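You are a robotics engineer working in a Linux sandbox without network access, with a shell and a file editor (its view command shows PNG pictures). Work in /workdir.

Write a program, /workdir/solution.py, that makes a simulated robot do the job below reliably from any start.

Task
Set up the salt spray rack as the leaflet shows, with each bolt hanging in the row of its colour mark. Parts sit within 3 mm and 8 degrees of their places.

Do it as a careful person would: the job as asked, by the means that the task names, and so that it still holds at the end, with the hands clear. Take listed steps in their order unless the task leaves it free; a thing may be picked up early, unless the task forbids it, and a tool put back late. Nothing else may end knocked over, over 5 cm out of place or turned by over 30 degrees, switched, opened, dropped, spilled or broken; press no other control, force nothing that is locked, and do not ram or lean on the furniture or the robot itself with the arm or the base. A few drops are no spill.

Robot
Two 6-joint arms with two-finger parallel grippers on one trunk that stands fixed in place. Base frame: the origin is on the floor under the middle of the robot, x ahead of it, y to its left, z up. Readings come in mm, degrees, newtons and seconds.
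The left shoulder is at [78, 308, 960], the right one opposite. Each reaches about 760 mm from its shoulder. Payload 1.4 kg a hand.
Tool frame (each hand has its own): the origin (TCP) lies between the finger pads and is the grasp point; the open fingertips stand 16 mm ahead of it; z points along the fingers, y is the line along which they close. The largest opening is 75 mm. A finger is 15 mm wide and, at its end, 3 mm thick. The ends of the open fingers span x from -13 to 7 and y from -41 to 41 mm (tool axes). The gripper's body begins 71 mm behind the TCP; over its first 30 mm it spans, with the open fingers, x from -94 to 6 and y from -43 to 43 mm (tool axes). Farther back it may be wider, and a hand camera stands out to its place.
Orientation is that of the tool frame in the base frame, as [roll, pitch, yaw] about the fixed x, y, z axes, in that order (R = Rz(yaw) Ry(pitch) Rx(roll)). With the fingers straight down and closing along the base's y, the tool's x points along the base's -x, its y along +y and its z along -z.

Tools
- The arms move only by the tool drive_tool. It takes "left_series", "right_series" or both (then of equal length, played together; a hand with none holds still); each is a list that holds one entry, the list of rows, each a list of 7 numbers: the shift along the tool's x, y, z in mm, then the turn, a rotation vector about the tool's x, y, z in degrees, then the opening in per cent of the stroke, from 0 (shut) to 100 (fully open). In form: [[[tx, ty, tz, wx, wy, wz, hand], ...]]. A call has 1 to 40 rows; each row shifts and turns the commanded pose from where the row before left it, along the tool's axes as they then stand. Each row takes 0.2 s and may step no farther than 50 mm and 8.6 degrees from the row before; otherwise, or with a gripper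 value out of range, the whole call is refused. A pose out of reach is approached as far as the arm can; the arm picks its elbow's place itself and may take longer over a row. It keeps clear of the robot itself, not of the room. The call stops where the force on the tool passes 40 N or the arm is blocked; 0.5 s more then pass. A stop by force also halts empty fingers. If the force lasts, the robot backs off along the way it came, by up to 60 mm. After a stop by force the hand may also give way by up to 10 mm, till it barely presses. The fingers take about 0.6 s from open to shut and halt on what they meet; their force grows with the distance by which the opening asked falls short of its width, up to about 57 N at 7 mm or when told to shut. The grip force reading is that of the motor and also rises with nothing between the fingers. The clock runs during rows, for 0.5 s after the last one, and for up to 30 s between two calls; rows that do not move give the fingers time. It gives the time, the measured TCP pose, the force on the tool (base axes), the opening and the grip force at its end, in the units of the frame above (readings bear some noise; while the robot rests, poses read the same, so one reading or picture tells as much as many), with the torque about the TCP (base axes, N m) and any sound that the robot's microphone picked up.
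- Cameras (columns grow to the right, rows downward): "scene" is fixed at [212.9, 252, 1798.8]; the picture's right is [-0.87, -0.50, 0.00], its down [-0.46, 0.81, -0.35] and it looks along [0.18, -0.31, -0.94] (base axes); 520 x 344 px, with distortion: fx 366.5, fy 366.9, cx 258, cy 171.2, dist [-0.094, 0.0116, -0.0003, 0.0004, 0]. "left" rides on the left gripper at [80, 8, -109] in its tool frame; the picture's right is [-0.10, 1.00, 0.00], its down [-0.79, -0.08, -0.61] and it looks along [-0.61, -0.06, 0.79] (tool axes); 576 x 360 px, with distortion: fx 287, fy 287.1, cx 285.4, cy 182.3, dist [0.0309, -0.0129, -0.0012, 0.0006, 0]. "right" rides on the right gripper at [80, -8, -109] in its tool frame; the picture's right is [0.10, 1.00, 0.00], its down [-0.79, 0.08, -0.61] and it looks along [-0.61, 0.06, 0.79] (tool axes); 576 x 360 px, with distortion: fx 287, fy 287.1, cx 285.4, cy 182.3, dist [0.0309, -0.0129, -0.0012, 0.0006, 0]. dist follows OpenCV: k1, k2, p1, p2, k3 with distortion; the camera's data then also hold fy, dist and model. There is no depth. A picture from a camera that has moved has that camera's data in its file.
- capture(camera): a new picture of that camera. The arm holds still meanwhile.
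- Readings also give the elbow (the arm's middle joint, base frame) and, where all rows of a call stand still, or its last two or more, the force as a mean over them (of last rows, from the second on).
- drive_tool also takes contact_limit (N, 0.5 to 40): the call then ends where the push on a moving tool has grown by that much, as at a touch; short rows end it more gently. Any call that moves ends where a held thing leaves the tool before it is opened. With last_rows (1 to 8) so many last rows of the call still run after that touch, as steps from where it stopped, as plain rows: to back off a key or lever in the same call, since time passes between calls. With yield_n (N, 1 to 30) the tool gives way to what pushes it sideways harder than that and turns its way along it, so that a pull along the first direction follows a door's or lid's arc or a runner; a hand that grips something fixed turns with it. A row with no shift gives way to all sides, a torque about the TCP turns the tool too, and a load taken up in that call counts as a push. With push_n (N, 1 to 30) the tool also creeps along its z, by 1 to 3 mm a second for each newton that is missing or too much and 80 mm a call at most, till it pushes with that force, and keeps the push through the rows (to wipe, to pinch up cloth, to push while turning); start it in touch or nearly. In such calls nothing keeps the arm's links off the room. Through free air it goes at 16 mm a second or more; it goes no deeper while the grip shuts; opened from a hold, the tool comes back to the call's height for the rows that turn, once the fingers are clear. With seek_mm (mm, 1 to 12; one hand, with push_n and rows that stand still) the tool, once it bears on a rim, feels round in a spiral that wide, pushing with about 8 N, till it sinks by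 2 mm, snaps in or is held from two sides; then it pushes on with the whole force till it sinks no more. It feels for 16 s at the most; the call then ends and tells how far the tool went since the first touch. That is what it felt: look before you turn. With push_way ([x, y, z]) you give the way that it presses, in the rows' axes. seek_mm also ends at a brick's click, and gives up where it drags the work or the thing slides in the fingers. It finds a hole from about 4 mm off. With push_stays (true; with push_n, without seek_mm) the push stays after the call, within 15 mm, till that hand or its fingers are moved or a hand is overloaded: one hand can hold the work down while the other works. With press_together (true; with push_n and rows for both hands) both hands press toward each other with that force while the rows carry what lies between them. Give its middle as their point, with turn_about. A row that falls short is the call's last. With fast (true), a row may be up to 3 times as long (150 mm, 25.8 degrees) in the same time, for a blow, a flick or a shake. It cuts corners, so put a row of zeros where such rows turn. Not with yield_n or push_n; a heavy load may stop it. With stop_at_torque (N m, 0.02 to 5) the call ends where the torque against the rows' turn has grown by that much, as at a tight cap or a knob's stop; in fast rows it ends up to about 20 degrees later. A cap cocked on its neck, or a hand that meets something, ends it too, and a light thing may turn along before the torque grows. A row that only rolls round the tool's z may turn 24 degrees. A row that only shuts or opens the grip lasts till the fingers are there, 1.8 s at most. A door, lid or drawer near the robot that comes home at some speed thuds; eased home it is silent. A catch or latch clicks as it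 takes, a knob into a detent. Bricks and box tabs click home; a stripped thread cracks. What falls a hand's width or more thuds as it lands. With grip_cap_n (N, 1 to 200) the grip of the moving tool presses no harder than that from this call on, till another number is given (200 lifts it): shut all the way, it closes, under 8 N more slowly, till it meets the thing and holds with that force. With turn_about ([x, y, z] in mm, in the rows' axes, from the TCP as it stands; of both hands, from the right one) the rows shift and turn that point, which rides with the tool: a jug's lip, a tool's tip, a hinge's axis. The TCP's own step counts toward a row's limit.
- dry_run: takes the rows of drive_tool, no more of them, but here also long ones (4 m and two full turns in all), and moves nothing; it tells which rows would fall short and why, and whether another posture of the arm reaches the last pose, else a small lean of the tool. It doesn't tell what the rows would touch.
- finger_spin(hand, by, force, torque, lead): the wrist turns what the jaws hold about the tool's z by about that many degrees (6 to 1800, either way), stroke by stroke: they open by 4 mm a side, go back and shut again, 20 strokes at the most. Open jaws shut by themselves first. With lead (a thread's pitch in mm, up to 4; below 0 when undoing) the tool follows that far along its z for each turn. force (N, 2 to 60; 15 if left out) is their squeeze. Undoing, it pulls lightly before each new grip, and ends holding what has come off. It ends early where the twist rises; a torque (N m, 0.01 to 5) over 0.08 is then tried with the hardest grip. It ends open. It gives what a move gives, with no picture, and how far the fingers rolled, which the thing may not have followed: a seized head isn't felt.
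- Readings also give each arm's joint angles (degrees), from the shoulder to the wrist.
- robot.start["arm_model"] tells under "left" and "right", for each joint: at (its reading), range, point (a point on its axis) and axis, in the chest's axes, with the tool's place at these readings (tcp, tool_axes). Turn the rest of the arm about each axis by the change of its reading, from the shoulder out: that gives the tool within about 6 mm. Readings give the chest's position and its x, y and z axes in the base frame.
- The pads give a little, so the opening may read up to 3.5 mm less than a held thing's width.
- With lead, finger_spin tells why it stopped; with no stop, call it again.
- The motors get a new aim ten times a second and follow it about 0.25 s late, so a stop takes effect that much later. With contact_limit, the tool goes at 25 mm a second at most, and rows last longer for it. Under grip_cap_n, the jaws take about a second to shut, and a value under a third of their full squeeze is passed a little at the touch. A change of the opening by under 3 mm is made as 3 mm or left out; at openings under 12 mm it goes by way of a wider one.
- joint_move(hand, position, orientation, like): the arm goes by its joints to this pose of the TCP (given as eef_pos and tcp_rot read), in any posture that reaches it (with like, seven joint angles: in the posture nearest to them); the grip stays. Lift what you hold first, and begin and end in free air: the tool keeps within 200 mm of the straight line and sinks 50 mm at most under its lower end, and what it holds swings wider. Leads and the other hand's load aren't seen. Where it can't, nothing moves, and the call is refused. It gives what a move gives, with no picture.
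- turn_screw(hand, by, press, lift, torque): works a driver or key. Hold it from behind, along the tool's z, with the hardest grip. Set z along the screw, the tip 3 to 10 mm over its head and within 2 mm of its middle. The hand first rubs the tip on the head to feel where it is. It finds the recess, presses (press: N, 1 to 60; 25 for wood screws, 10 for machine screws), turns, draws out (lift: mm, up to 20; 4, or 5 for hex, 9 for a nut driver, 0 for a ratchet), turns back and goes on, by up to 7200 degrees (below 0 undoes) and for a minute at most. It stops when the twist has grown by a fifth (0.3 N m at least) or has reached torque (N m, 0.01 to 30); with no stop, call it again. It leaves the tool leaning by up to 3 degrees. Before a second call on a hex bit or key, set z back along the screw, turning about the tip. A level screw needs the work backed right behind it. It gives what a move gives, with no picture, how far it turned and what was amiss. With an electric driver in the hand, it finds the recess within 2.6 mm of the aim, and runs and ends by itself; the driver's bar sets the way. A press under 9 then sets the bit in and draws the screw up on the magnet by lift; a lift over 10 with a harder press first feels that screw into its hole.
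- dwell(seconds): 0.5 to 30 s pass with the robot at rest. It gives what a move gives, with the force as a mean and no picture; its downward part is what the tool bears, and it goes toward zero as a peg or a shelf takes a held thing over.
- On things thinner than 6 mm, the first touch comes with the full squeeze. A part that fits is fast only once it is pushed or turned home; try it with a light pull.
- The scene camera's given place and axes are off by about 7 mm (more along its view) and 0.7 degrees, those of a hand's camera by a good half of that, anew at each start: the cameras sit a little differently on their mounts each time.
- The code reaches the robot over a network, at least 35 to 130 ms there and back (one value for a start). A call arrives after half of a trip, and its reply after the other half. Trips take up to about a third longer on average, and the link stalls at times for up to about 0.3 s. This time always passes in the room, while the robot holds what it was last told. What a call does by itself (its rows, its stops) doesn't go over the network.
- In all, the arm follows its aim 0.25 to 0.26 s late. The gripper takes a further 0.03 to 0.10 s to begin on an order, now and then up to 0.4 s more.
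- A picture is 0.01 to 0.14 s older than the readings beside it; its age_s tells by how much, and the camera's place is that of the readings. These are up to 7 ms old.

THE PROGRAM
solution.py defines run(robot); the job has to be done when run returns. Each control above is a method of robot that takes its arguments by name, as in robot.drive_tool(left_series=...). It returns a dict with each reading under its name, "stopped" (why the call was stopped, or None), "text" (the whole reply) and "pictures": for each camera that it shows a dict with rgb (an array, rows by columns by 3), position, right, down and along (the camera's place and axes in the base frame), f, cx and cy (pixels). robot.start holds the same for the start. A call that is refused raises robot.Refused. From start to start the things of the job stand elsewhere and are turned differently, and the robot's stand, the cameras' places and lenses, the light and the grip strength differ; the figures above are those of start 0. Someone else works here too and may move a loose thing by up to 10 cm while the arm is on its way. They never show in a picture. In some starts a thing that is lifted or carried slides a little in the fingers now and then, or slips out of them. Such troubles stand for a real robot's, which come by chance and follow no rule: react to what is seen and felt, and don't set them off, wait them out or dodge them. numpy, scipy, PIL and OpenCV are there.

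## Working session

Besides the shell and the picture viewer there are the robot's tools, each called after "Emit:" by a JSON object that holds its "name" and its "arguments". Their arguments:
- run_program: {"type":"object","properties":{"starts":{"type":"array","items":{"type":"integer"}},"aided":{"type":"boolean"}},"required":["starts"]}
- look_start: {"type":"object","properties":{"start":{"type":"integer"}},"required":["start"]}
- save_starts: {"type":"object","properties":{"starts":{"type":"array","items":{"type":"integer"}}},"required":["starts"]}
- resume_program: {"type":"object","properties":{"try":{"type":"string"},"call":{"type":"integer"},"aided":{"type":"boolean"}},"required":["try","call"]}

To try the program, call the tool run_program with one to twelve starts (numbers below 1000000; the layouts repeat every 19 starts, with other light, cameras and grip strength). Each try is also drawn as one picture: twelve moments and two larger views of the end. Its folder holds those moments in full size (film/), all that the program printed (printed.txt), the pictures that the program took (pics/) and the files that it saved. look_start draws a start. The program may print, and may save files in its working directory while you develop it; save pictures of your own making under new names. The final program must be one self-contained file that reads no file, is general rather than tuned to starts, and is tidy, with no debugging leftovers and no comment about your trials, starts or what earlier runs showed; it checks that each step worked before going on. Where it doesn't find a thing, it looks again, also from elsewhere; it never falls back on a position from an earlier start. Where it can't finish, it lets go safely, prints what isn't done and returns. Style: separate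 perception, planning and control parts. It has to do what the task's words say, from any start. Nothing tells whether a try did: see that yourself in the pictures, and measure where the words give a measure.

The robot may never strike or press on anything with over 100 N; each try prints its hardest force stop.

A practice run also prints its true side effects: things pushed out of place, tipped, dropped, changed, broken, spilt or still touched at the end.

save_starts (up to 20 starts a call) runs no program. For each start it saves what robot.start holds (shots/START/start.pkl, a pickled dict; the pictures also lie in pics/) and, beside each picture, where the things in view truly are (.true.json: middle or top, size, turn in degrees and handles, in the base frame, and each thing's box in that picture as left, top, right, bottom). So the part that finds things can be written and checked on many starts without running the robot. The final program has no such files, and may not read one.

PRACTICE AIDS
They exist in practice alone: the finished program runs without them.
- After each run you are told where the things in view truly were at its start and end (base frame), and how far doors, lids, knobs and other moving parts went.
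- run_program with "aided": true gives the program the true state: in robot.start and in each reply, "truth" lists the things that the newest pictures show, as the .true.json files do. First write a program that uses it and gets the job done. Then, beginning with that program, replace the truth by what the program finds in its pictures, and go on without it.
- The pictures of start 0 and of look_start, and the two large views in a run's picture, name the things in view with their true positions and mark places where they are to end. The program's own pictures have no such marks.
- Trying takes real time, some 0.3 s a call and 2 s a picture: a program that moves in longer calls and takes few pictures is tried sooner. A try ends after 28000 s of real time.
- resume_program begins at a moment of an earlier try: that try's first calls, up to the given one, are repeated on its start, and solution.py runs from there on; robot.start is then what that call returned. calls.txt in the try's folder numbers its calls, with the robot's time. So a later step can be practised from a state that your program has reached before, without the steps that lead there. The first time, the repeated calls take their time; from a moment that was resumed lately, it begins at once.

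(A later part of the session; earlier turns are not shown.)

```bash
cd /workdir && cat src/a_geometry.py src/b_hand.py src/b_models.py
```

```text
import numpy as np
import cv2
from scipy.linalg import block_diag
from scipy.optimize import linear_sum_assignment
from scipy.spatial import ConvexHull
from scipy.spatial.transform import Rotation

# ======================================================================================
# Geometry (mm and degrees, base frame unless noted)
# ======================================================================================

UP = np.array([0., 0., 1.])


def vec(*values):
    return np.array(values, float)


def norm(v):
    return np.linalg.norm(v, axis=-1)


def unit(v):
    return v / np.maximum(norm(v), 1e-9)[..., None]


def joined(parts):
    return [np.concatenate(column) for column in zip(*parts)]


def rot(turn):
    """Rotation matrix (or matrices) of a rotation vector."""
    return Rotation.from_rotvec(np.radians(turn)).as_matrix()


def turn_of(matrix):
    """Rotation vector of a rotation matrix."""
    return np.degrees(Rotation.from_matrix(matrix).as_rotvec())


def angle(a, b):
    return np.degrees(np.arccos(np.clip((unit(a) * unit(b)).sum(-1), -1, 1)))


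def align(a, b):
    """The smallest rotation that takes direction a to direction b."""
    return rot(unit(np.cross(a, b)) * angle(a, b)[..., None])


def skew(v):
    return np.cross(np.eye(3), v)


class Pose:
    """A rigid transform; R and p may also hold a whole batch of them."""

    def __init__(self, R=None, p=(0, 0, 0)):
        self.R = np.eye(3) if R is None else np.asarray(R, float)
        self.p = np.zeros(self.R.shape[:-1]) + p

    def __matmul__(self, other):
        return Pose(self.R @ other.R, (self.R @ other.p[..., None])[..., 0] + self.p)

    def __getitem__(self, index):
        return Pose(self.R[index], self.p[index])

    def __call__(self, points):
        if np.ndim(points) == 1:
            return self.R @ np.asarray(points, float) + self.p
        return points @ np.swapaxes(self.R, -1, -2) + self.p[..., None, :]

    @property
    def axis(self):
        return self.R[..., 2]

    def inv(self):
        back = np.swapaxes(self.R, -1, -2)
        return Pose(back, -(back @ self.p[..., None])[..., 0])

    def shifted(self, shift):
        p = self.p + shift
        return Pose(np.broadcast_to(self.R, p.shape[:-1] + (3, 3)), p)

    def moved(self, twist, centre=None):
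        """Turned by twist[3:] about a centre (its own origin), then shifted by twist[:3]."""
        centre = self.p if centre is None else centre
        turn = rot(twist[3:])
        return Pose(turn @ self.R, turn @ (self.p - centre) + centre + twist[:3])

    def twist_to(self, other):
        return np.concatenate([other.p - self.p, turn_of(other.R @ self.R.T)])


def circle(radius, z, count, x=0., y=0., phase=0.):
    a = np.radians(phase + np.arange(count) * 360 / count)
    return np.column_stack([x + radius * np.cos(a), y + radius * np.sin(a), np.full(count, z)])


class Shape:
    """Convex pieces, for sight lines and clearance, and the edges that a camera sees."""

    def __init__(self, step=3.):
        self.step = step
        self.hulls, self.planes, self.cones = [], [], []
        self.points = np.zeros((0, 3))
        self.tangents = np.zeros((0, 3))

    def solid(self, corners):
        corners = np.array(corners, float)
        self.hulls.append(corners)
        self.planes.append(np.unique(ConvexHull(corners).equations.round(5), axis=0))
        return self

    def _mark(self, points, tangents):
        self.points = np.vstack([self.points, points])
        self.tangents = np.vstack([self.tangents, tangents])
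        return self

    def _samples(self, a, b):
        count = max(1, int(round(norm(b - a) / self.step)))
        step = (b - a) / count
        return a + (np.arange(count)[:, None] + .5) * step, np.tile(step, (count, 1))

    def line(self, a, b):
        return self._mark(*self._samples(np.array(a, float), np.array(b, float)))

    def loop(self, corners):
        for a, b in zip(corners, np.roll(corners, 1, axis=0)):
            self.line(a, b)
        return self

    def ring(self, radius, z, x=0., y=0.):
        count = max(14, int(2 * np.pi * radius / self.step))
        along = circle(2 * np.pi * radius / count, 0, count, phase=90)
        return self._mark(circle(radius, z, count, x, y), along)

    def patch(self, x0, x1, y0, y1, z):
        return self.loop([(x0, y0, z), (x1, y0, z), (x1, y1, z), (x0, y1, z)])

    def prism(self, top, z0, foot=False):
        top = np.array(top, float)
        bottom = top * [1, 1, 0] + z0 * UP
        self.solid(np.vstack([top, bottom])).loop(top)
        for a, b in zip(top, bottom):
            self.line(a, b)
        return self.loop(bottom) if foot else self

    def box(self, x0, x1, y0, y1, z0, z1, foot=False):
        return self.prism([(x0, y0, z1), (x1, y0, z1), (x1, y1, z1), (x0, y1, z1)], z0, foot)

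    def cone(self, r0, z0, r1, z1, x=0., y=0.):
        self.cones.append((r0, z0, r1, z1, x, y))
        return self.solid(np.vstack([circle(r0, z0, 14, x, y), circle(r1, z1, 14, x, y)]))

    def edges(self, eye):
        """Edge samples and their steps, with the outlines of the round sides seen from eye."""
        found = [(self.points, self.tangents)]
        for r0, z0, r1, z1, x, y in self.cones:
            cosine = (r0 + (r1 - r0) * (eye[2] - z0) / (z1 - z0)) / (np.hypot(eye[0] - x, eye[1] - y) + 1e-6)
            if abs(cosine) < 1:
                for a in np.arctan2(eye[1] - y, eye[0] - x) + np.arccos(cosine) * vec(-1, 1):
                    out = vec(np.cos(a), np.sin(a), 0)
                    found.append(self._samples(vec(x, y, z0) + r0 * out, vec(x, y, z1) + r1 * out))
        return np.vstack([f[0] for f in found]), np.vstack([f[1] for f in found])

    def hides(self, points, eye, skin=.25):
        """Which points lie behind or inside the shape, seen from eye."""
        hidden = np.zeros(len(points), bool)
        rays = unit(points - eye)
        for hull, planes in zip(self.hulls, self.planes):
            middle = hull.mean(0)
            aside = (middle - eye) @ (middle - eye) - (rays @ (middle - eye)) ** 2
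            near = np.flatnonzero((aside < ((hull - middle) ** 2).sum(1).max()) & ~hidden)
            if len(near):
                at_point = points[near] @ planes[:, :3].T + planes[:, 3] + skin
                at_eye = planes[:, :3] @ eye + planes[:, 3] + skin
                cross = at_point / (at_point - at_eye + 1e-12)
                enter = np.where(at_point > 0, np.where(at_eye > 0, 2, cross), 0).max(1)
                hidden[near] = enter < np.where(at_eye > 0, cross, 1).min(1)
        return hidden


class Body:
    """A shape at a pose."""

    def __init__(self, shape, pose):
        self.shape, self.pose = shape, pose

    def hides(self, points, eye):
        back = self.pose.inv()
        return self.shape.hides(back(points), back(eye))

    def edges(self, eye, others=()):
        """The edge samples that are in sight of eye, and their steps."""
        points, steps = self.shape.edges(self.pose.inv()(eye))
        points, steps = self.pose(points), steps @ self.pose.R.T
        for body in (self, *others):
            seen = ~body.hides(points, eye)
            points, steps = points[seen], steps[seen]
        return points, steps

    def hulls(self):
        return [self.pose(hull) for hull in self.shape.hulls]


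def cell_index(rows, columns, size):
    """Flat index of the nearest cell of a map or picture."""
    rows, columns = (np.maximum(np.minimum(v + .5, n - 1), 0).astype(np.int32) for v, n in zip((rows, columns), size))
    return rows * size[1] + columns


class Relief:
    """A height map of everything that a hand has to keep clear of."""

    CELL = 2.
    CORNER = vec(-100, -900)
    SIZE = (620, 900)

    def __init__(self, bodies, below=None):
        self.heights = np.zeros(self.SIZE, np.float32) if below is None else below.heights.copy()
        self.grown = {}
        for body in bodies:
            for hull, planes in zip(body.hulls(), body.shape.planes):
                normals = planes[:, :3] @ body.pose.R.T
                self._raise(hull, normals, planes[:, 3] - normals @ body.pose.p)

    def _raise(self, hull, normals, offsets):
        low = np.maximum((hull[:, :2].min(0) - self.CORNER) / self.CELL, 0).astype(int)
        high = np.minimum((hull[:, :2].max(0) - self.CORNER) / self.CELL + 2, self.SIZE).astype(int)
        if (high > low).all():
            x = (self.CORNER[0] + self.CELL * np.arange(low[0], high[0]))[:, None, None]
            y = (self.CORNER[1] + self.CELL * np.arange(low[1], high[1]))[None, :, None]
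            slope = np.where(abs(normals[:, 2]) < 1e-4, 1e-4, normals[:, 2])
            levels = -(normals[:, 0] * x + normals[:, 1] * y + offsets) / slope
            top, bottom = levels[..., slope > 0].min(-1), levels[..., slope < 0].max(-1)
            patch = self.heights[low[0]:high[0], low[1]:high[1]]
            np.maximum(patch, np.where(top >= bottom, top, 0), out=patch)

    def gap(self, points, margin=0):
        """Height of the points above all that lies within margin around them."""
        cells = int(round(margin / self.CELL))
        if cells not in self.grown:
            self.grown[cells] = cv2.dilate(self.heights, cv2.getStructuringElement(cv2.MORPH_ELLIPSE, (2 * cells + 1,) * 2))
        rows, columns = ((points[..., k] - self.CORNER[k]) / self.CELL for k in range(2))
        return points[..., 2] - self.grown[cells].take(cell_index(rows, columns, self.SIZE))


# ======================================================================================
# The robot's build
# ======================================================================================

FINGER_TIP = 15.5
FULL_OPENING = 75.
UPPER_ARM, FOREARM, FOREARM_DROP, WRIST, HAND, HAND_ASIDE = 264., 245., 60., 74., 166.3, 44.


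def finger_back(z):
    return -7.5 - .84 * (FINGER_TIP - z)


def finger_section(z, opening):
    """Corners of a finger's cross section at z (tool frame): front outer, front inner, back inner, back outer."""
    outer = opening / 2 + np.interp(-z, [-FINGER_TIP, 11.1, 52.8], [2.6, 7.3, 24.5])
    inner = opening / 2 + .037 * (FINGER_TIP - z)
    return np.array([(5.8, outer, z), (5.8, inner, z), (finger_back(z), inner, z), (finger_back(z), outer, z)])


def hand_shape(opening):
    """The fingers and the body of a gripper, in its tool frame."""
    shape = Shape(2.5)
    for side in (-1, 1):
        tip, neck, heel, root = (finger_section(z, opening) * [1, side, 1] for z in (FINGER_TIP, -11.1, -52.8, -66))
        for lower, upper in ((tip, neck), (neck, heel), (heel, root)):
            shape.solid(np.vstack([lower, upper]))
        shape.line(tip[0], neck[0]).line(neck[0], heel[0]).line(tip[2], heel[2]).line(tip[0], tip[1])
    half = max(opening / 2 + 25, 43)
    return shape.solid([(x, y, z) for x in (-94, 6) for y in (-half, half) for z in (-62, -100)])


def probe_groups():
    """Points on the shut left hand, in groups by the gap that they should keep, and how they move as it opens."""
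    def finger(levels):
        return np.vstack([np.linspace(section[a], section[b], 2 + int(norm(section[a] - section[b]) / 12))
                          for section in (finger_section(z, 0) for z in levels) for a, b in ((0, 3), (1, 2))])

    def group(jaw, fixed=np.zeros((0, 3))):
        shifts = np.repeat([(0, .5, 0), (0, -.5, 0), (0, 0, 0)], [len(jaw), len(jaw), len(fixed)], axis=0)
        return np.vstack([jaw, jaw * [1, -1, 1], fixed]), shifts

    rails = np.linspace((-94, 25, -62), (6, 25, -62), 7)
    body = [(x, y, -62) for x in np.linspace(-94, 6, 7) for y in np.linspace(-43, 43, 5)]
    body += [(x, y, z) for x in (-94, 6) for y in np.linspace(-43, 43, 5) for z in (-80, -100)]
    motor = np.vstack([circle(32, z, 8, -HAND_ASIDE) for z in (-120, -150, -180)])
    cube = np.array([(x, y, z) for x in (-14, 0, 14) for y in (-14, 0, 14) for z in (-26, 1)])
    camera = cube @ rot([0, -37.6, 0]).T + (80, 8, -109)
    stick = np.linspace((0, 4, -114), (70, 8, -114), 5)
    return [group(finger((FINGER_TIP, 10, 4))), group(finger((-3, -11, -20, -30, -41, -53))),
            group(rails, np.vstack([body, motor, camera, stick]))]


def hand_probes(opening, side, groups=(0, 1, 2)):
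    """Points for clearance checks (tool frame) at an opening or at each of many: fingertips, fingers, the rest."""
    points, shifts = (np.vstack([PROBES[group][k] for group in groups]) * [1, side, 1] for k in range(2))
    return points + np.multiply.outer(opening, shifts)


PROBES = probe_groups()
PLATFORM = Shape().box(-70, 155, -441, 441, 815, 860)
JOINT_LOW = vec(-148, -88, 2, -88, 2, -118)
JOINT_HIGH = vec(173, 118, 175, 88, 178, 118)
FINGERS_DOWN = np.diag([-1., 1., -1.])


def tool_turn(heading, tilt=0., bank=0.):
    """Tool orientation: fingers down, banked sideways, tilted ahead, turned to a heading."""
    angles = np.stack(np.broadcast_arrays(bank, -np.asarray(tilt), heading), -1)
    turns = Rotation.from_euler('xyz', angles.reshape(-1, 3), degrees=True).as_matrix()
    return turns.reshape(angles.shape + (3,)) @ FINGERS_DOWN


class Kinematics:
    """Closed-form kinematics of one arm; side is 1 for the left and -1 for the right."""

    def __init__(self, side):
        self.side = side
        self.foot = vec(60, 300 * side, 960)

    def links(self, joints):
        """The tool's pose, and the places of the elbow and the wrist."""
        q = np.radians(np.moveaxis(np.asarray(joints, float), -1, 0))[..., None]
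        out = np.cos(q[0]) * vec(1, 0, 0) - self.side * np.sin(q[0]) * vec(0, 1, 0)
        rise = np.pi / 2 - q[1] - q[2]
        elbow = self.foot + out * (20 + UPPER_ARM * np.sin(q[1])) + UP * UPPER_ARM * np.cos(q[1])
        wrist = (elbow + out * (FOREARM * np.cos(rise) - FOREARM_DROP * np.sin(rise))
                 + UP * (FOREARM * np.sin(rise) + FOREARM_DROP * np.cos(rise)))
        pitch, swing = np.pi / 2 - q[3] + rise, self.side * (q[4] - np.pi / 2)
        down = np.sin(pitch) * out - np.cos(pitch) * UP
        z = np.cos(swing) * down + np.sin(swing) * np.cross(UP, out)
        back = -np.cos(pitch) * out - np.sin(pitch) * UP
        x = np.cos(q[5]) * back - self.side * np.sin(q[5]) * np.cross(z, back)
        tool = Pose(np.stack([x, np.cross(z, x), z], -1), wrist + WRIST * down + HAND * z + HAND_ASIDE * x)
        return tool, elbow, wrist

    def forward(self, joints):
        return self.links(joints)[0]

    def inverse(self, tool):
        """Joint angles for a pose (or a batch); NaN where it is out of reach."""
        x, z = tool.R[..., 0], tool.R[..., 2]
        centre = tool.p - HAND_ASIDE * x - HAND * z - self.foot
        out = unit(centre * [1, 1, 0])
        swing = np.arcsin(np.clip((z * np.cross(UP, out)).sum(-1), -1, 1))
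        pitch = np.arctan2((z * out).sum(-1), -z[..., 2])
        u = norm(centre[..., :2]) - WRIST * np.sin(pitch) - 20
        v = centre[..., 2] + WRIST * np.cos(pitch)
        span = np.hypot(u, v)
        with np.errstate(invalid='ignore'):
            lift = np.arctan2(v, u) + np.arccos(
                (span ** 2 + UPPER_ARM ** 2 - FOREARM ** 2 - FOREARM_DROP ** 2) / (2 * span * UPPER_ARM))
        rise = (np.arctan2(v - UPPER_ARM * np.sin(lift), u - UPPER_ARM * np.cos(lift))
                - np.arctan2(FOREARM_DROP, FOREARM))
        back = -np.cos(pitch)[..., None] * out - np.sin(pitch)[..., None] * UP
        roll = np.arctan2((x * np.cross(z, back)).sum(-1), (x * back).sum(-1))
        return np.degrees(np.stack([
            -self.side * np.arctan2(out[..., 1], out[..., 0]), np.pi / 2 - lift, lift - rise,
            np.pi / 2 - pitch + rise, np.pi / 2 + self.side * swing, -self.side * roll], -1))

    def jacobian(self, joints):
        """Twist of the tool for a degree of each joint."""
        here, there = self.forward(joints), self.forward(joints + .01 * np.eye(6))
        return np.hstack([there.p - here.p, turn_of(there.R @ here.R.T)]).T / .01

    @staticmethod
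    def slack(joints):
        """Degrees to the nearest joint limit or to a stretched elbow; negative beyond."""
        low = np.maximum(JOINT_LOW, [-100, -40, 22, -88, 25, -118])
        high = np.minimum(JOINT_HIGH, [100, 118, 160, 88, 155, 118])
        return np.nan_to_num(np.minimum(joints - low, high - joints).min(-1), nan=-99)


# ======================================================================================
# What the things of the job look like (board frame: origin under the board's middle)
# ======================================================================================

TABLE_Z, BOARD_Z, BASE_Z, BLOCK_Z, DECK_Z = 740., 752., 768., 782., 824.
TABLE = (-234., 466., -600., 600.)
BLOCK = (4.5, 100.5, -341., -189.)
BLOCK_HOLES = [(x, y) for x in (20., 85.) for y in (-205., -265., -325.)]
TUBE_SEAT, FUNNEL_SEAT = (-75., -295.), (-75., -360.)
POST_SEATS = [(-80., 194. + 52 * i) for i in range(4)]
DECK_SEAT = (50., 275., 760.)
LEAFLET_X = 200.
PINS = [(-35., -74.), (-35., -119.)]
POST_HOLES = [(44., -28.), (44., 122.), (-44., -28.), (-44., 122.)]
SOCKET = (28., -98.)
DECK_Y = 47.
ROWS = (45., 0., -45.)
MARK_X = -50.
FINISHES = ('zinc', 'yellow', 'black')
BOLT_TONES = {'zinc': (-.32, -.15), 'yellow': (.45, -.25), 'black': (-.32, -1.5)}
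MARK_TONES = {'zinc': (-.3, .36), 'yellow': (.45, .2), 'black': (-.3, -.65)}


def board_shape():
    shape = Shape(10).box(-130, 130, -400, 400, TABLE_Z, BOARD_Z, foot=True)
    shape.step = 5
    shape.box(*BLOCK, BOARD_Z, BLOCK_Z, foot=True).box(-92, -68, 181, 363, BOARD_Z, 764, foot=True)
    for x, y in BLOCK_HOLES:
        shape.ring(8.7, BLOCK_Z, x, y)
    for (x, y), half, radius, top in ((TUBE_SEAT, 22, 17.1, 760), (FUNNEL_SEAT, 18.5, 12.7, 766)):
        shape.box(x - half, x + half, y - half, y + half, BOARD_Z, top, foot=True).ring(radius, top, x, y)
    for x in (-1, 1):
        for y in (-1, 1):
            shape.box(60.5 * x, 68 * x, 120 * y, 148 * y, BOARD_Z, 758).box(40 * x, 68 * x, 140.5 * y, 148 * y, BOARD_Z, 758)
    return shape.box(-127, -107, -85, 85, BOARD_Z - 1, BOARD_Z + .1)


def table_shape():
    return Shape(16).box(*TABLE, TABLE_Z - 30, TABLE_Z)


def leaflet_shape(half=210.):
    """The leaflet on its stand; the origin lies under the middle of its lower edge."""
    side = ((0, TABLE_Z), (0, 746), (148, 1002), (152, 1000), (170, TABLE_Z))
    shape = Shape(12).solid([(x, y, z) for y in (-half, half) for x, z in side])
    return shape.loop([(0, -half, 746), (0, half, 746), (148, half, 1002), (148, -half, 1002)])


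def base_shape():
    shape = Shape(4).box(-60, 60, -140, 140, BOARD_Z, BASE_Z, foot=True).ring(16.7, BASE_Z, *SOCKET)
    for x, y in POST_HOLES:
        shape.ring(5.1, BASE_Z, x, y)
    for x, y in PINS:
        shape.cone(6.1, BASE_Z, 6.1, 788, x, y).ring(6.1, 788, x, y)
    for row in ROWS:
        shape.patch(MARK_X - 7, MARK_X + 7, DECK_Y + row - 15, DECK_Y + row + 15, BASE_Z)
    return shape


def deck_shape():
    shape = Shape(4).box(-56, 56, -87, 87, 0, 8, foot=True).box(-4.8, 4.8, -24.7, 24.7, 8, 30, foot=True)
    for side in (-1, 1):
        for y in (-75, 75):
            shape.ring(5.4, 8, 44 * side, y)
        for y in ROWS:
            shape.ring(8.4, 8, 34 * side, y)
    return shape


def nut_shape():
    return Shape(3).prism(circle(13.6, 14.1, 6), 0, foot=True).ring(9, 14.1).ring(9, 0)


def bolt_shape():
    return Shape(3).prism(circle(13.8, 59.8, 6), 50.8, foot=True).cone(7.8, 0, 7.8, 50.8).ring(7.4, 2)


def post_shape():
    shape = Shape(3).cone(5, 0, 5, 9.7).cone(7.9, 9.7, 7.9, 66).cone(5, 66, 5, 75.4)
    return shape.ring(4.9, .2).ring(7.9, 9.7).ring(7.9, 66).ring(4.9, 75.4)


def tube_shape():
    return Shape(4).cone(16.1, 0, 16.1, 84.8).ring(16.1, 0).ring(16.1, 84.8).ring(13.2, 84.8)


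def funnel_shape():
    shape = Shape(4).cone(11.2, 0, 11.2, 8.8).cone(14.2, 8.8, 28, 36.8).cone(28, 36.8, 28, 48)
    return shape.ring(11.2, 0).ring(14.2, 8.8).ring(28, 48).ring(25.9, 48)


def pinches(turns, costs, height, width, place=11.):
    """Ways to pinch a part at a height on its axis, with that point so far ahead of the TCP (place):
    the tool's turns and positions in the part's frame, the widths held and the costs."""
    return turns, height * UP - turns @ vec(-1.5, 0, place), np.full(len(turns), width), costs + np.zeros(len(turns))


def side_grip(height, width, cost=0., spin=0., place=11.):
    """The fingers close across the part's axis. A long part is best not held with its axis toward the camera."""
    pitches = np.arange(-180, 180, 5)
    costs = cost + np.minimum(abs(pitches) / 40, 2) ** 2 + 6 * (height > 50) * np.exp(-((pitches + 30) / 17) ** 2)
    return pinches(tool_turn(spin, pitches), costs, height, width, place)


def hexagon_grips(height):
    return [side_grip(height, 27.7 * np.cos(np.radians(30 - abs(spin))), cost, spin)
            for spin, cost in ((0, 0), (15, 3), (-15, 3), (30, 2.5))]


def end_grip(length, cost):
    """The fingers close along the axis of a part with a hexagon."""
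    spins, banks = np.meshgrid(np.arange(0, 60, 5), (-90, 90))
    return pinches(tool_turn(spins.ravel(), 0, banks.ravel()), cost, length / 2, length)


def attitude(heading, tilt=0., spin=0.):
    return Rotation.from_euler('ZYZ', (heading, tilt, spin), degrees=True).as_matrix()


class Kind:
    """A sort of part, with its axis along z.

    period: the turn about its axis after which it looks the same (0 if it is round); force: how hard it is gripped;
    poises: the tilts at which it rests on level ground; leans: further (tilt, spin) in which it may come to rest;
    falls: (tilt, poise) such that it drops into the poise when let go at the tilt; reversible: its ends are alike."""

    def __init__(self, name, shape, count, middle, period, force, grips, poises, leans=(), falls=(), reversible=False):
        self.name, self.shape, self.count, self.middle = name, shape, count, vec(0, 0, middle)
        self.period, self.force, self.poises, self.falls = period, force, vec(*poises), falls
        self.skin = np.vstack([shape.points] + [
            circle(r, z, 14, x, y) for r0, z0, r1, z1, x, y in shape.cones
            for r, z in np.linspace((r0, z0), (r1, z1), 2 + int((z1 - z0) / 8))])
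        self.length = self.skin[:, 2].max()
        turns, places, widths, costs = joined(grips)
        x, y, z = np.moveaxis(Pose(turns, places).inv()(self.skin), -1, 0)
        swept = (z < FINGER_TIP + 1) & (x < 7) & (x > finger_back(z) - 1)
        free = ~(swept & ((abs(y) > widths[:, None] / 2 + 1.5) | (z < -55))).any(1)
        self.holds, self.widths, self.costs = Pose(turns, places)[free], widths[free], costs[free]
        step = np.clip(400 / norm(self.skin - self.middle).max(), 6, 20)
        self.rests = [attitude(heading, tilt, spin) for tilt, spin in [*((tilt, 30) for tilt in poises), *leans]
                      for heading in np.arange(0, 360 if tilt % 180 else period or 1, step)]
        turns = np.array([attitude(spin, tilt) for tilt in (0, 180)[:1 + reversible] for spin in range(0, 360, period or 15)])
        self.alike = Pose(turns, self.middle - turns @ self.middle)


NUT = Kind('nut', nut_shape(), 2, 7, 60, 45, [*hexagon_grips(7), end_grip(14, 5)],
           (0, 90), [(20, 30), (38, 0), (38, 30), (60, 30)], [(25, 0), (45, 0)], reversible=True)
BOLT = Kind('bolt', bolt_shape(), 6, 36, 60, 200,
            [*hexagon_grips(55), end_grip(60, 9), *(side_grip(z, 15.6, 4, spin) for z in (18, 38) for spin in (0, 20, 40))],
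            (0, 85, 180), [(72, 30), (90, 30), (99, 30)], [(105, 85)])
POST = Kind('post', post_shape(), 4, 37.7, 0, 200, [side_grip(58, 16, place=6), side_grip(58, 16, 1), side_grip(38, 16, 4)],
            (0, 90), [(78, 0)], reversible=True)
DECK = Kind('deck', deck_shape(), 1, 4, 180, 200, [side_grip(20, 50, place=8), side_grip(20, 10, 0, 90, 8)], (0,))
TUBE = Kind('tube', tube_shape(), 1, 42.5, 0, 20,
            [side_grip(72, 32, place=6), side_grip(72, 32, .5), side_grip(45, 32, 2, place=6), side_grip(14, 32, 4, place=6)],
            (0, 90, 180), [(tilt, 0) for tilt in (25, 38, 50, 64, 80, 100, 115, 130)], [(105, 90)])
FUNNEL = Kind('funnel', funnel_shape(), 1, 28, 0, 12, [side_grip(43, 56)], (0, 66, 180), [(52, 0), (80, 0)], [(100, 66)])
KINDS = (NUT, BOLT, POST, DECK, TUBE, FUNNEL)


class Part(Body):
    """A part of the rack; a bolt also has a finish. studied: it was searched for and found in its old place."""

    def __init__(self, kind, pose, finish=None):
        super().__init__(kind.shape, pose)
        self.kind, self.finish, self.studied = kind, finish, False

    @property
    def middle(self):
        return self.pose(self.kind.middle)
```

```bash
cd /workdir && cat src/c_vision.py src/d_world.py
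```

```text
# ======================================================================================
# Perception: fitting known shapes to the edges in pictures
# ======================================================================================

class View:
    """A picture without distortion, its edge field and the pose of its camera."""

    def __init__(self, picture):
        height, width = picture['rgb'].shape[:2]
        self.focal = vec(picture['f'], picture.get('fy', picture['f']))
        self.centre = vec(picture['cx'], picture['cy'])
        lens = np.array([[self.focal[0], 0, self.centre[0]], [0, self.focal[1], self.centre[1]], [0, 0, 1]])
        us, vs = cv2.initUndistortRectifyMap(lens, np.array(picture.get('dist', np.zeros(5)), float),
                                             None, lens, (width, height), cv2.CV_32FC1)
        self.rgb = cv2.remap(np.ascontiguousarray(picture['rgb']), us, vs, cv2.INTER_CUBIC,
                             borderMode=cv2.BORDER_REPLICATE)
        self.free = (us > 1) & (vs > 1) & (us < width - 2) & (vs < height - 2)
        self.free[[0, -1]] = self.free[:, [0, -1]] = False
        left, _, right = np.linalg.svd(np.column_stack([picture[k] for k in ('right', 'down', 'along')]))
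        self.pose = Pose(left @ right, picture['position'])
        smooth = cv2.GaussianBlur(self.rgb.astype(np.float32), (0, 0), .7)
        smooth *= 170 / max(np.percentile(smooth.mean(2), 80), 60)
        du, dv = cv2.Scharr(smooth, -1, 1, 0) / 32, cv2.Scharr(smooth, -1, 0, 1) / 32
        self.tensor = np.dstack([(du * du).mean(2), (du * dv).mean(2), (dv * dv).mean(2)])
        self.grain = max(1., float(np.sqrt(np.percentile(self.tensor[..., 0] + self.tensor[..., 2], 40))))

    def project(self, points):
        local = (points - self.pose.p) @ self.pose.R
        pixels = local[..., :2] / np.maximum(local[..., 2:], 1) * self.focal + self.centre
        return np.where(local[..., 2:] > 15, pixels, -1e4)

    def lookup(self, image, pixels):
        return image.reshape(-1, *image.shape[2:])[cell_index(pixels[..., 1], pixels[..., 0], image.shape)]

    def sees(self, points):
        return self.lookup(self.free, self.project(points))

    def cover(self, bodies, grow=0):
        """The pixels that the bodies cover."""
        mask = np.zeros(self.free.shape, np.uint8)
        for body in bodies:
            for hull in body.hulls():
                local = (hull - self.pose.p) @ self.pose.R
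                ahead, behind = local[local[:, 2] > 20], local[local[:, 2] <= 20]
                if len(ahead):
                    share = (ahead[:, None, 2:] - 20) / (ahead[:, None, 2:] - behind[None, :, 2:])
                    local = np.vstack([ahead, (ahead[:, None] + share * (behind - ahead[:, None])).reshape(-1, 3)])
                    pixels = (local[:, :2] / local[:, 2:] * self.focal + self.centre).round().astype(np.int32)
                    cv2.fillConvexPoly(mask, cv2.convexHull(pixels), 1)
        kernel = cv2.getStructuringElement(cv2.MORPH_ELLIPSE, (2 * abs(grow) + 1,) * 2)
        return (cv2.dilate if grow >= 0 else cv2.erode)(mask, kernel) > 0

    def contrast(self, tensor, normals):
        """How clearly (0 to 1) the edge field shows an edge across the normals, and its strength."""
        a, b = normals[..., 0], normals[..., 1]
        across = tensor[..., 0] * a * a + 2 * tensor[..., 1] * a * b + tensor[..., 2] * b * b
        strength = np.sqrt(np.maximum(4 * across - 3 * (tensor[..., 0] + tensor[..., 2]), 0))
        above = np.maximum(strength - 1.2 * self.grain, 0)
        return above / (above + 4), strength

    def normals(self, points, steps):
        """Pixels of edge samples, the edge's normals there, and how much each sample counts."""
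        pixels = self.project(points)
        along = (self.project(points + .1 * steps) - pixels) * 10
        return pixels, unit(along)[..., ::-1] * [-1, 1], np.minimum(norm(along) / 3, 1)

    def match(self, points, steps, reach):
        """For each edge sample: the offset to the nearest clear edge (px), its gradient by the
        sample's place (px/mm), its weight, and the weight that a perfect match would have."""
        pixels, normals, full = self.normals(points, steps)
        full = full * self.lookup(self.free, pixels)
        offsets = np.arange(-reach - .5, reach + .6, .5)
        probes = (pixels[:, None] + offsets[:, None] * normals[:, None]).astype(np.float32)
        clear, strength = self.contrast(cv2.remap(self.tensor, probes, None, cv2.INTER_LINEAR), normals[:, None])
        peak = (strength[:, 1:-1] > strength[:, :-2]) & (strength[:, 1:-1] >= strength[:, 2:])
        clear = peak * (clear * self.lookup(self.free, probes))[:, 1:-1]
        best, row = (clear * np.exp(-(offsets[1:-1] / reach) ** 2)).argmax(1), np.arange(len(points))
        before, at, after = (strength[row, best + k] for k in range(3))
        offset = offsets[best + 1] + np.clip(.25 * (before - after) / np.minimum(before - 2 * at + after, -1e-6), -.5, .5)
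        local = (points - self.pose.p) @ self.pose.R
        depth, scaled = np.maximum(local[:, 2:], 15), normals * self.focal
        gradient = np.hstack([scaled, -(scaled * local[:, :2]).sum(1, keepdims=True) / depth]) / depth
        return offset, gradient @ self.pose.R.T, clear[row, best] * full, full


class Fit:
    """Outcome of an edge fit: the pose, its information matrix, and the amounts of edge in sight and matched.

    share is the matched part of what is in sight; traced is the same with faint edges counted as well."""

    def __init__(self, pose, information, visible, matched, faint):
        self.pose, self.information, self.visible, self.matched = pose, information, visible, matched
        self.share, self.traced = matched / (visible + 3), faint / (visible + 3)


def information(shift, turn, frame=np.eye(3)):
    """Information matrix of a twist with these standard deviations along a frame's axes."""
    matrix = np.zeros((6, 6))
    matrix[:3, :3] = frame @ np.diag(np.ones(3) / np.square(shift)) @ frame.T
    matrix[3:, 3:] = frame @ np.diag(np.ones(3) / np.square(turn)) @ frame.T
    return matrix


def fit_edges(observe, pose, prior, belief, reaches):
    """Moves a pose till its edges lie on those in the pictures, held by a belief about a prior pose.

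    observe(pose, reach) gives the matches: offsets, their Jacobian by a twist and a swell, weights, full weights."""
    belief = block_diag(belief, 1)
    for reach in reaches:
        offset, jacobian, weight, full = observe(pose, reach)
        step, scale, pull = np.zeros(7), max(reach / 3, .6), belief[:, :6] @ pose.twist_to(prior)
        for _ in range(3):
            robust = weight / (1 + ((offset - jacobian @ step) / scale) ** 2) / (1.5 * scale) ** 2
            gained = jacobian.T @ (jacobian * robust[:, None])
            step = np.linalg.solve(gained + belief, jacobian.T @ (robust * offset) + pull)
        pose = pose.moved(step[:6])
    met = weight * np.exp(-(offset - jacobian @ step) ** 2 / 1.5)
    return Fit(pose, gained[:6, :6], full.sum(), met.sum(), (4 * met * full / (full + 3 * weight + 1e-9)).sum())


def matches(view, points, steps, reach, centre, swell=0.):
    """Edge matches with their Jacobian by a twist of the samples about a centre, and by a swell of that share
    in size: how large a small thing looks tells little of its distance."""
    if not len(points):
        return np.zeros(0), np.zeros((0, 7)), np.zeros(0), np.zeros(0)
    offset, gradient, weight, full = view.match(points, steps, reach)
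    growth = swell * ((points - points.mean(0)) * gradient).sum(1, keepdims=True)
    return offset, np.hstack([gradient, np.radians(np.cross(points - centre, gradient)), growth]), weight, full


def fit_body(shape, pose, views, belief, others=(), reaches=(5, 4, 3, 2, 2), prior=None, offset=Pose()):
    """The pose that fits the views best, of a frame in which the shape has the given offset."""
    sights, swell = {}, .4 / np.ptp(np.vstack(shape.hulls), axis=0)[:2].max()

    def observe(at, reach):
        if reach not in sights:
            back = at.inv()
            sights[reach] = [(back(points), steps @ at.R) for points, steps in (
                Body(shape, at @ offset).edges(view.pose.p, others) for view in views)]
        return joined([matches(view, at(points), steps @ at.R.T, reach, at.p, swell)
                       for view, (points, steps) in zip(views, sights[reach])])

    return fit_edges(observe, pose, prior or pose, belief, reaches)


def visible_edges(view, bodies, screens=()):
    """Edge samples of all bodies that lie in front of the camera and are not hidden."""
    points, steps = joined([body.edges(view.pose.p) for body in bodies])
    pixels = view.project(points)
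    keep = (np.abs(pixels - view.centre) < view.centre + 60).all(1)
    for body in (*bodies, *screens):
        keep[keep] = ~body.hides(points[keep], view.pose.p)
    return points[keep], steps[keep]


def fit_carrier(sights, mount, prior, belief, starts, reaches):
    """The pose of a frame that carries a camera, from (view, points, steps) seen by that camera."""
    def observe(at, reach, thin=1):
        found = []
        for view, points, steps in sights:
            view.pose = at @ mount
            offset, jacobian, weight, full = matches(view, points[::thin], steps[::thin], reach, at.p)
            found.append((offset, -jacobian, weight, full))
        return joined(found)

    if len(starts) > 1:
        thin = 1 + sum(len(sight[1]) for sight in sights) // 400
        rough = [fit_edges(lambda at, reach: observe(at, reach, thin), start, prior, belief, (10, 7, 4, 2))
                 for start in starts]
        starts = [max(rough, key=lambda fit: fit.matched).pose]
    fit = fit_edges(observe, starts[0], prior, belief, reaches)
    for view, _, _ in sights:
        view.pose = fit.pose @ mount
    return fit


def scatter(pose, covariance, count):
    """The pose and others drawn about it."""
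    twists = np.random.default_rng(0).multivariate_normal(np.zeros(6), covariance, count - 1)
    return [pose] + [pose.moved(twist) for twist in twists]


# ======================================================================================
# Perception: where the fixtures and the hands are
# ======================================================================================

class Trouble(Exception):
    """Something that keeps a step from being done as planned."""


def find_board(view):
    """The board's pose from the scene picture: bare wood with grey plates, on the blue table."""
    cell = 6.
    xs, ys = np.meshgrid(np.arange(-100, 1100, cell), np.arange(-900, 900, cell), indexing='ij')
    pixels = view.project(np.dstack([xs, ys, np.full_like(xs, BOARD_Z)]))
    colour = view.lookup(view.rgb, pixels).astype(np.float32)
    seen = view.lookup(view.free, pixels)
    warmth = (colour[..., 0] - colour[..., 2]) / (colour[..., 0] + colour[..., 2] + 60)
    warmth = (np.clip(warmth - np.median(warmth[seen]), -.15, .15) * seen).astype(np.float32)
    us, vs = np.meshgrid(np.arange(-45, 46) * cell, np.arange(-85, 86) * cell, indexing='ij')
    best = (-1, None)
    for yaw in np.arange(-30, 31, 2.):
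        x, y, _ = np.moveaxis(np.dstack([us, vs, 0 * us]) @ rot([0, 0, yaw]), -1, 0)
        pattern = np.where((abs(x) < 130) & (abs(y) < 400), 1., -1. * ((abs(x) < 190) & (abs(y) < 450)))
        pattern[(abs(x) < 60) & (abs(y) < 140) | (abs(x - DECK_SEAT[0]) < 56) & (abs(y - DECK_SEAT[1]) < 87)] = -.5
        _, score, _, (j, i) = cv2.minMaxLoc(cv2.matchTemplate(warmth, pattern.astype(np.float32), cv2.TM_CCORR_NORMED))
        if score > best[0]:
            best = (score, Pose(rot([0, 0, yaw]), (xs[i + 45, 0], ys[0, j + 85], 0)))
    return best[1] if best[0] > .35 else None


class HandTracker:
    """Learns from pictures how a hand's true pose differs from what its motors read (a Kalman filter).

    State: joint offsets, joint play, a drifting rest, sag of three joints, tool offset, foot offset."""

    DRIFT = vec(.07, .1, .1, .12, .1, .12)
    PLAY = .15
    SPREAD = np.concatenate([[.8, .8, 1.2, 2., 2.5, 2.5], [PLAY] * 6, DRIFT, [1., 1., 1.5],
                             [4, 4, 4, .8, .8, .8], [16, 16, 4, .3, .3, 1.2]])

    def __init__(self, kinematics):
        self.kinematics = kinematics
        self.state = np.zeros(len(self.SPREAD))
        self.covariance = np.diag(self.SPREAD ** 2)
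        self.joints, self.lean = None, np.zeros(6)

    def follow(self, joints, lean):
        """Takes a new reading; lean tells to which side each joint was last driven."""
        if self.joints is not None:
            keep = np.ones(len(self.state))
            keep[12:18] = np.exp(-norm(joints - self.joints) / 25)
            self.state *= keep
            self.covariance = self.covariance * np.outer(keep, keep) + np.diag((1 - keep ** 2) * self.SPREAD ** 2)
        self.joints, self.lean = joints, lean

    def _levers(self, joints):
        tool, elbow, wrist = self.kinematics.links(joints)
        hand, foot = tool(vec(-HAND_ASIDE, 0, -100)), self.kinematics.foot
        reach = [norm((point - foot)[..., :2]) for point in (hand, elbow, wrist)]
        levers = np.zeros(np.shape(joints))
        levers[..., 1:4] = np.stack([reach[0] - 400, reach[0] - reach[1] - 250, reach[0] - reach[2]], -1) / 300
        return levers

    def _bend(self, joints):
        return (self.state[:6] + self.state[6:12] * self.lean + self.state[12:18]
                + np.pad(self.state[18:21], (1, 2)) * self._levers(joints))

    def ends(self):
        """The offsets of the arm's foot and of its tool."""
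        return Pose().moved(self.state[27:], self.kinematics.foot), Pose().moved(self.state[21:27])

    def pose(self, joints=None):
        """The true pose of the tool at these readings (the present ones if left out)."""
        joints = self.joints if joints is None else joints
        foot, tool = self.ends()
        return foot @ self.kinematics.forward(joints + self._bend(joints)) @ tool

    def readings(self, pose):
        """The joint readings at which the tool truly has this pose (or these poses)."""
        foot, tool = self.ends()
        joints = self.kinematics.inverse(foot.inv() @ pose @ tool.inv())
        return joints - self._bend(joints - self._bend(joints))

    def _sensitivity(self):
        jacobian, pose = self.kinematics.jacobian(self.joints), self.pose()
        foot = np.eye(6)
        foot[:3, 3:] = -np.radians(skew(pose.p - self.kinematics.foot))
        return np.hstack([jacobian, jacobian * self.lean, jacobian, (jacobian * self._levers(self.joints))[:, 1:4],
                          np.kron(np.eye(2), pose.R), foot])

    def spread(self):
        """Covariance of the present pose, as a twist."""
        sensitivity = self._sensitivity()
        return sensitivity @ self.covariance @ sensitivity.T + np.diag([.02] * 3 + [.001] * 3)

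    def learn(self, fit):
        """Takes in a pose that was fitted to a picture; a surprising one makes the filter less sure of itself."""
        surprise = self.pose().twist_to(fit.pose)
        if surprise @ np.linalg.solve(self.spread(), surprise) > 60:
            self.covariance = self.covariance + np.diag(self.SPREAD ** 2) / 25
        spread = self.spread()
        gain = self.covariance @ self._sensitivity().T @ np.linalg.inv(spread)
        after = np.linalg.inv(np.linalg.inv(spread) + fit.information / 3)
        for _ in range(2):
            self.state = self.state + gain @ self.pose().twist_to(fit.pose)
        self.covariance = self.covariance - gain @ (spread - after) @ gain.T


class HandCamera:
    """The camera on a hand: finds its mount from the fingers, and its pose from the fixtures."""

    def __init__(self, tracker):
        self.tracker, self.mount, self.sample = tracker, None, None

    def calibrate(self, shots, reading):
        """shots are (picture, opening) pairs taken with the tool's pose read as reading."""
        views = [View(picture) for picture, _ in shots]
        nominal = Pose((reading.inv() @ views[0].pose).R, (80, 8 * self.tracker.kinematics.side, -109))
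        hands = [hand_shape(opening) for _, opening in shots]
        belief = information(4, .4)
        self.mount = fit_carrier([(view, hand.points, hand.tangents) for view, hand in zip(views, hands)], Pose(),
                                 nominal, belief, scatter(nominal, np.linalg.inv(belief), 16), (4, 3, 2, 2)).pose
        self.sample = views[-1]
        self.sample.free &= ~self.sample.cover([Body(hands[-1], Pose())], 3)

    def locate(self, picture, opening, landmarks, screens):
        """The view with its true pose and without the hand's pixels, and whether the landmarks bear that pose out."""
        view = View(picture)
        view.pose = self.mount
        view.free &= ~view.cover([Body(hand_shape(opening), Pose())], 3)
        prior, spread = self.tracker.pose(), self.tracker.spread()
        doubt = np.sqrt(np.trace(spread[:3, :3])) + 5 * np.sqrt(np.trace(spread[3:, 3:]))
        best = None
        for widen, count in ((1, 1), (9, 40)) if doubt < 6 else ((1, 40), (2, 160)):
            starts = scatter(prior, widen * spread, count)
            for reaches in ((6, 4, 3), (2, 2)):
                view.pose = starts[0] @ self.mount
                fit = fit_carrier([(view, *visible_edges(view, landmarks, screens))], self.mount, prior,
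                                  np.linalg.inv(widen * spread), starts, reaches)
                starts = [fit.pose]
            if best is None or fit.matched > 1.08 * best.matched + 10:
                best = fit
            if best.share > .55:
                break
        view.fit = best  # DEBUG
        placed = best.share > .35 and best.matched > 20
        if placed:
            self.tracker.learn(best)
        view.pose = self.tracker.pose() @ self.mount
        return view, placed


PAD_GIVE = .8


def squeezed(kind, pose, hold, opening):
    """A part's pose in the tool frame after the fingers have shut on it: drawn to their middle,
    and turned toward its hold as far as their opening tells."""
    turns = rot(np.linspace(1, 0, 9)[:, None] * turn_of(align(pose.R @ hold.R[:, 1], vec(0, 1, 0)))) @ pose.R
    point = hold(vec(0, 0, 9))
    poses = Pose(turns, pose(point) * [1, 0, 1] - turns @ point)
    x, y, z = np.moveaxis(poses(kind.skin), -1, 0)
    pinched = np.where((z < FINGER_TIP + 1) & (x < 7) & (x > finger_back(z) - 1), y, 0)
    return poses[(abs(np.ptp(pinched, axis=1) - opening - PAD_GIVE) + np.linspace(0, 1, 9)).argmin()]


def rolled(part, opening):
    """A held part's pose; a hexagon that leaves the fingers at this opening has rolled onto its flats."""
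    if part.kind.period != 60 or abs(opening + PAD_GIVE - 24) > 1.5:
        return part.pose
    spin = np.degrees(np.arctan2(part.pose.R[1, 0], part.pose.R[1, 1]))
    return part.pose @ Pose(rot(-((spin + 30) % 60 - 30) * UP))


def fit_held(held, view, mount, belief, before):
    """A held part's pose in the tool frame, the share of its edges that is traced there, and whether it has slid.

    belief is the information matrix of its pose so far, before the share traced so far. A slide counts
    where it shows plainly, or where the old pose no longer fits as it did."""
    tool = view.pose @ mount.inv()
    part = tool @ held.pose
    grip = Pose(part.R, tool(vec(0, 0, 9)))
    offset, loose = grip.inv() @ part, information((3, .6, 3), (1, 8, 2), tool.R)
    kept = fit_body(held.shape, grip, [view], belief, offset=offset)
    starts = scatter(grip, np.linalg.inv(loose), 1 if kept.traced > max(.55, before - .07) else 14)
    if kept.traced < .35:
        loose = information((4, 1, 4), (8, 20, 8), tool.R)
        starts += scatter(grip, np.linalg.inv(loose), 20)
        starts += [grip.moved(np.append(np.zeros(3), swing * tool.R[:, 1])) for swing in range(-96, 97, 8)]
    moved = max((fit_body(held.shape, start, [view], loose, prior=grip, offset=offset) for start in starts),
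                key=lambda fit: fit.traced * min(fit.visible / (.9 * kept.visible + 1), 1))
    pixels = [view.project((fit.pose @ offset)(held.kind.skin)) for fit in (kept, moved)]
    slid = (moved.traced > max(kept.traced + (.06 if kept.traced < before - .07 else .15), .4)
            and norm(pixels[1] - pixels[0]).mean() > 1.2)
    print('    inspect', 'SLID' * int(slid), round(kept.traced, 2), round(moved.traced, 2), round(kept.visible), round(norm(pixels[1] - pixels[0]).mean(), 1), held.pose.twist_to(tool.inv() @ kept.pose @ offset), held.pose.twist_to(tool.inv() @ moved.pose @ offset))  # DEBUG
    fit = moved if slid else kept
    return tool.inv() @ fit.pose @ offset if fit.traced > .3 else held.pose, fit.traced, slid
```

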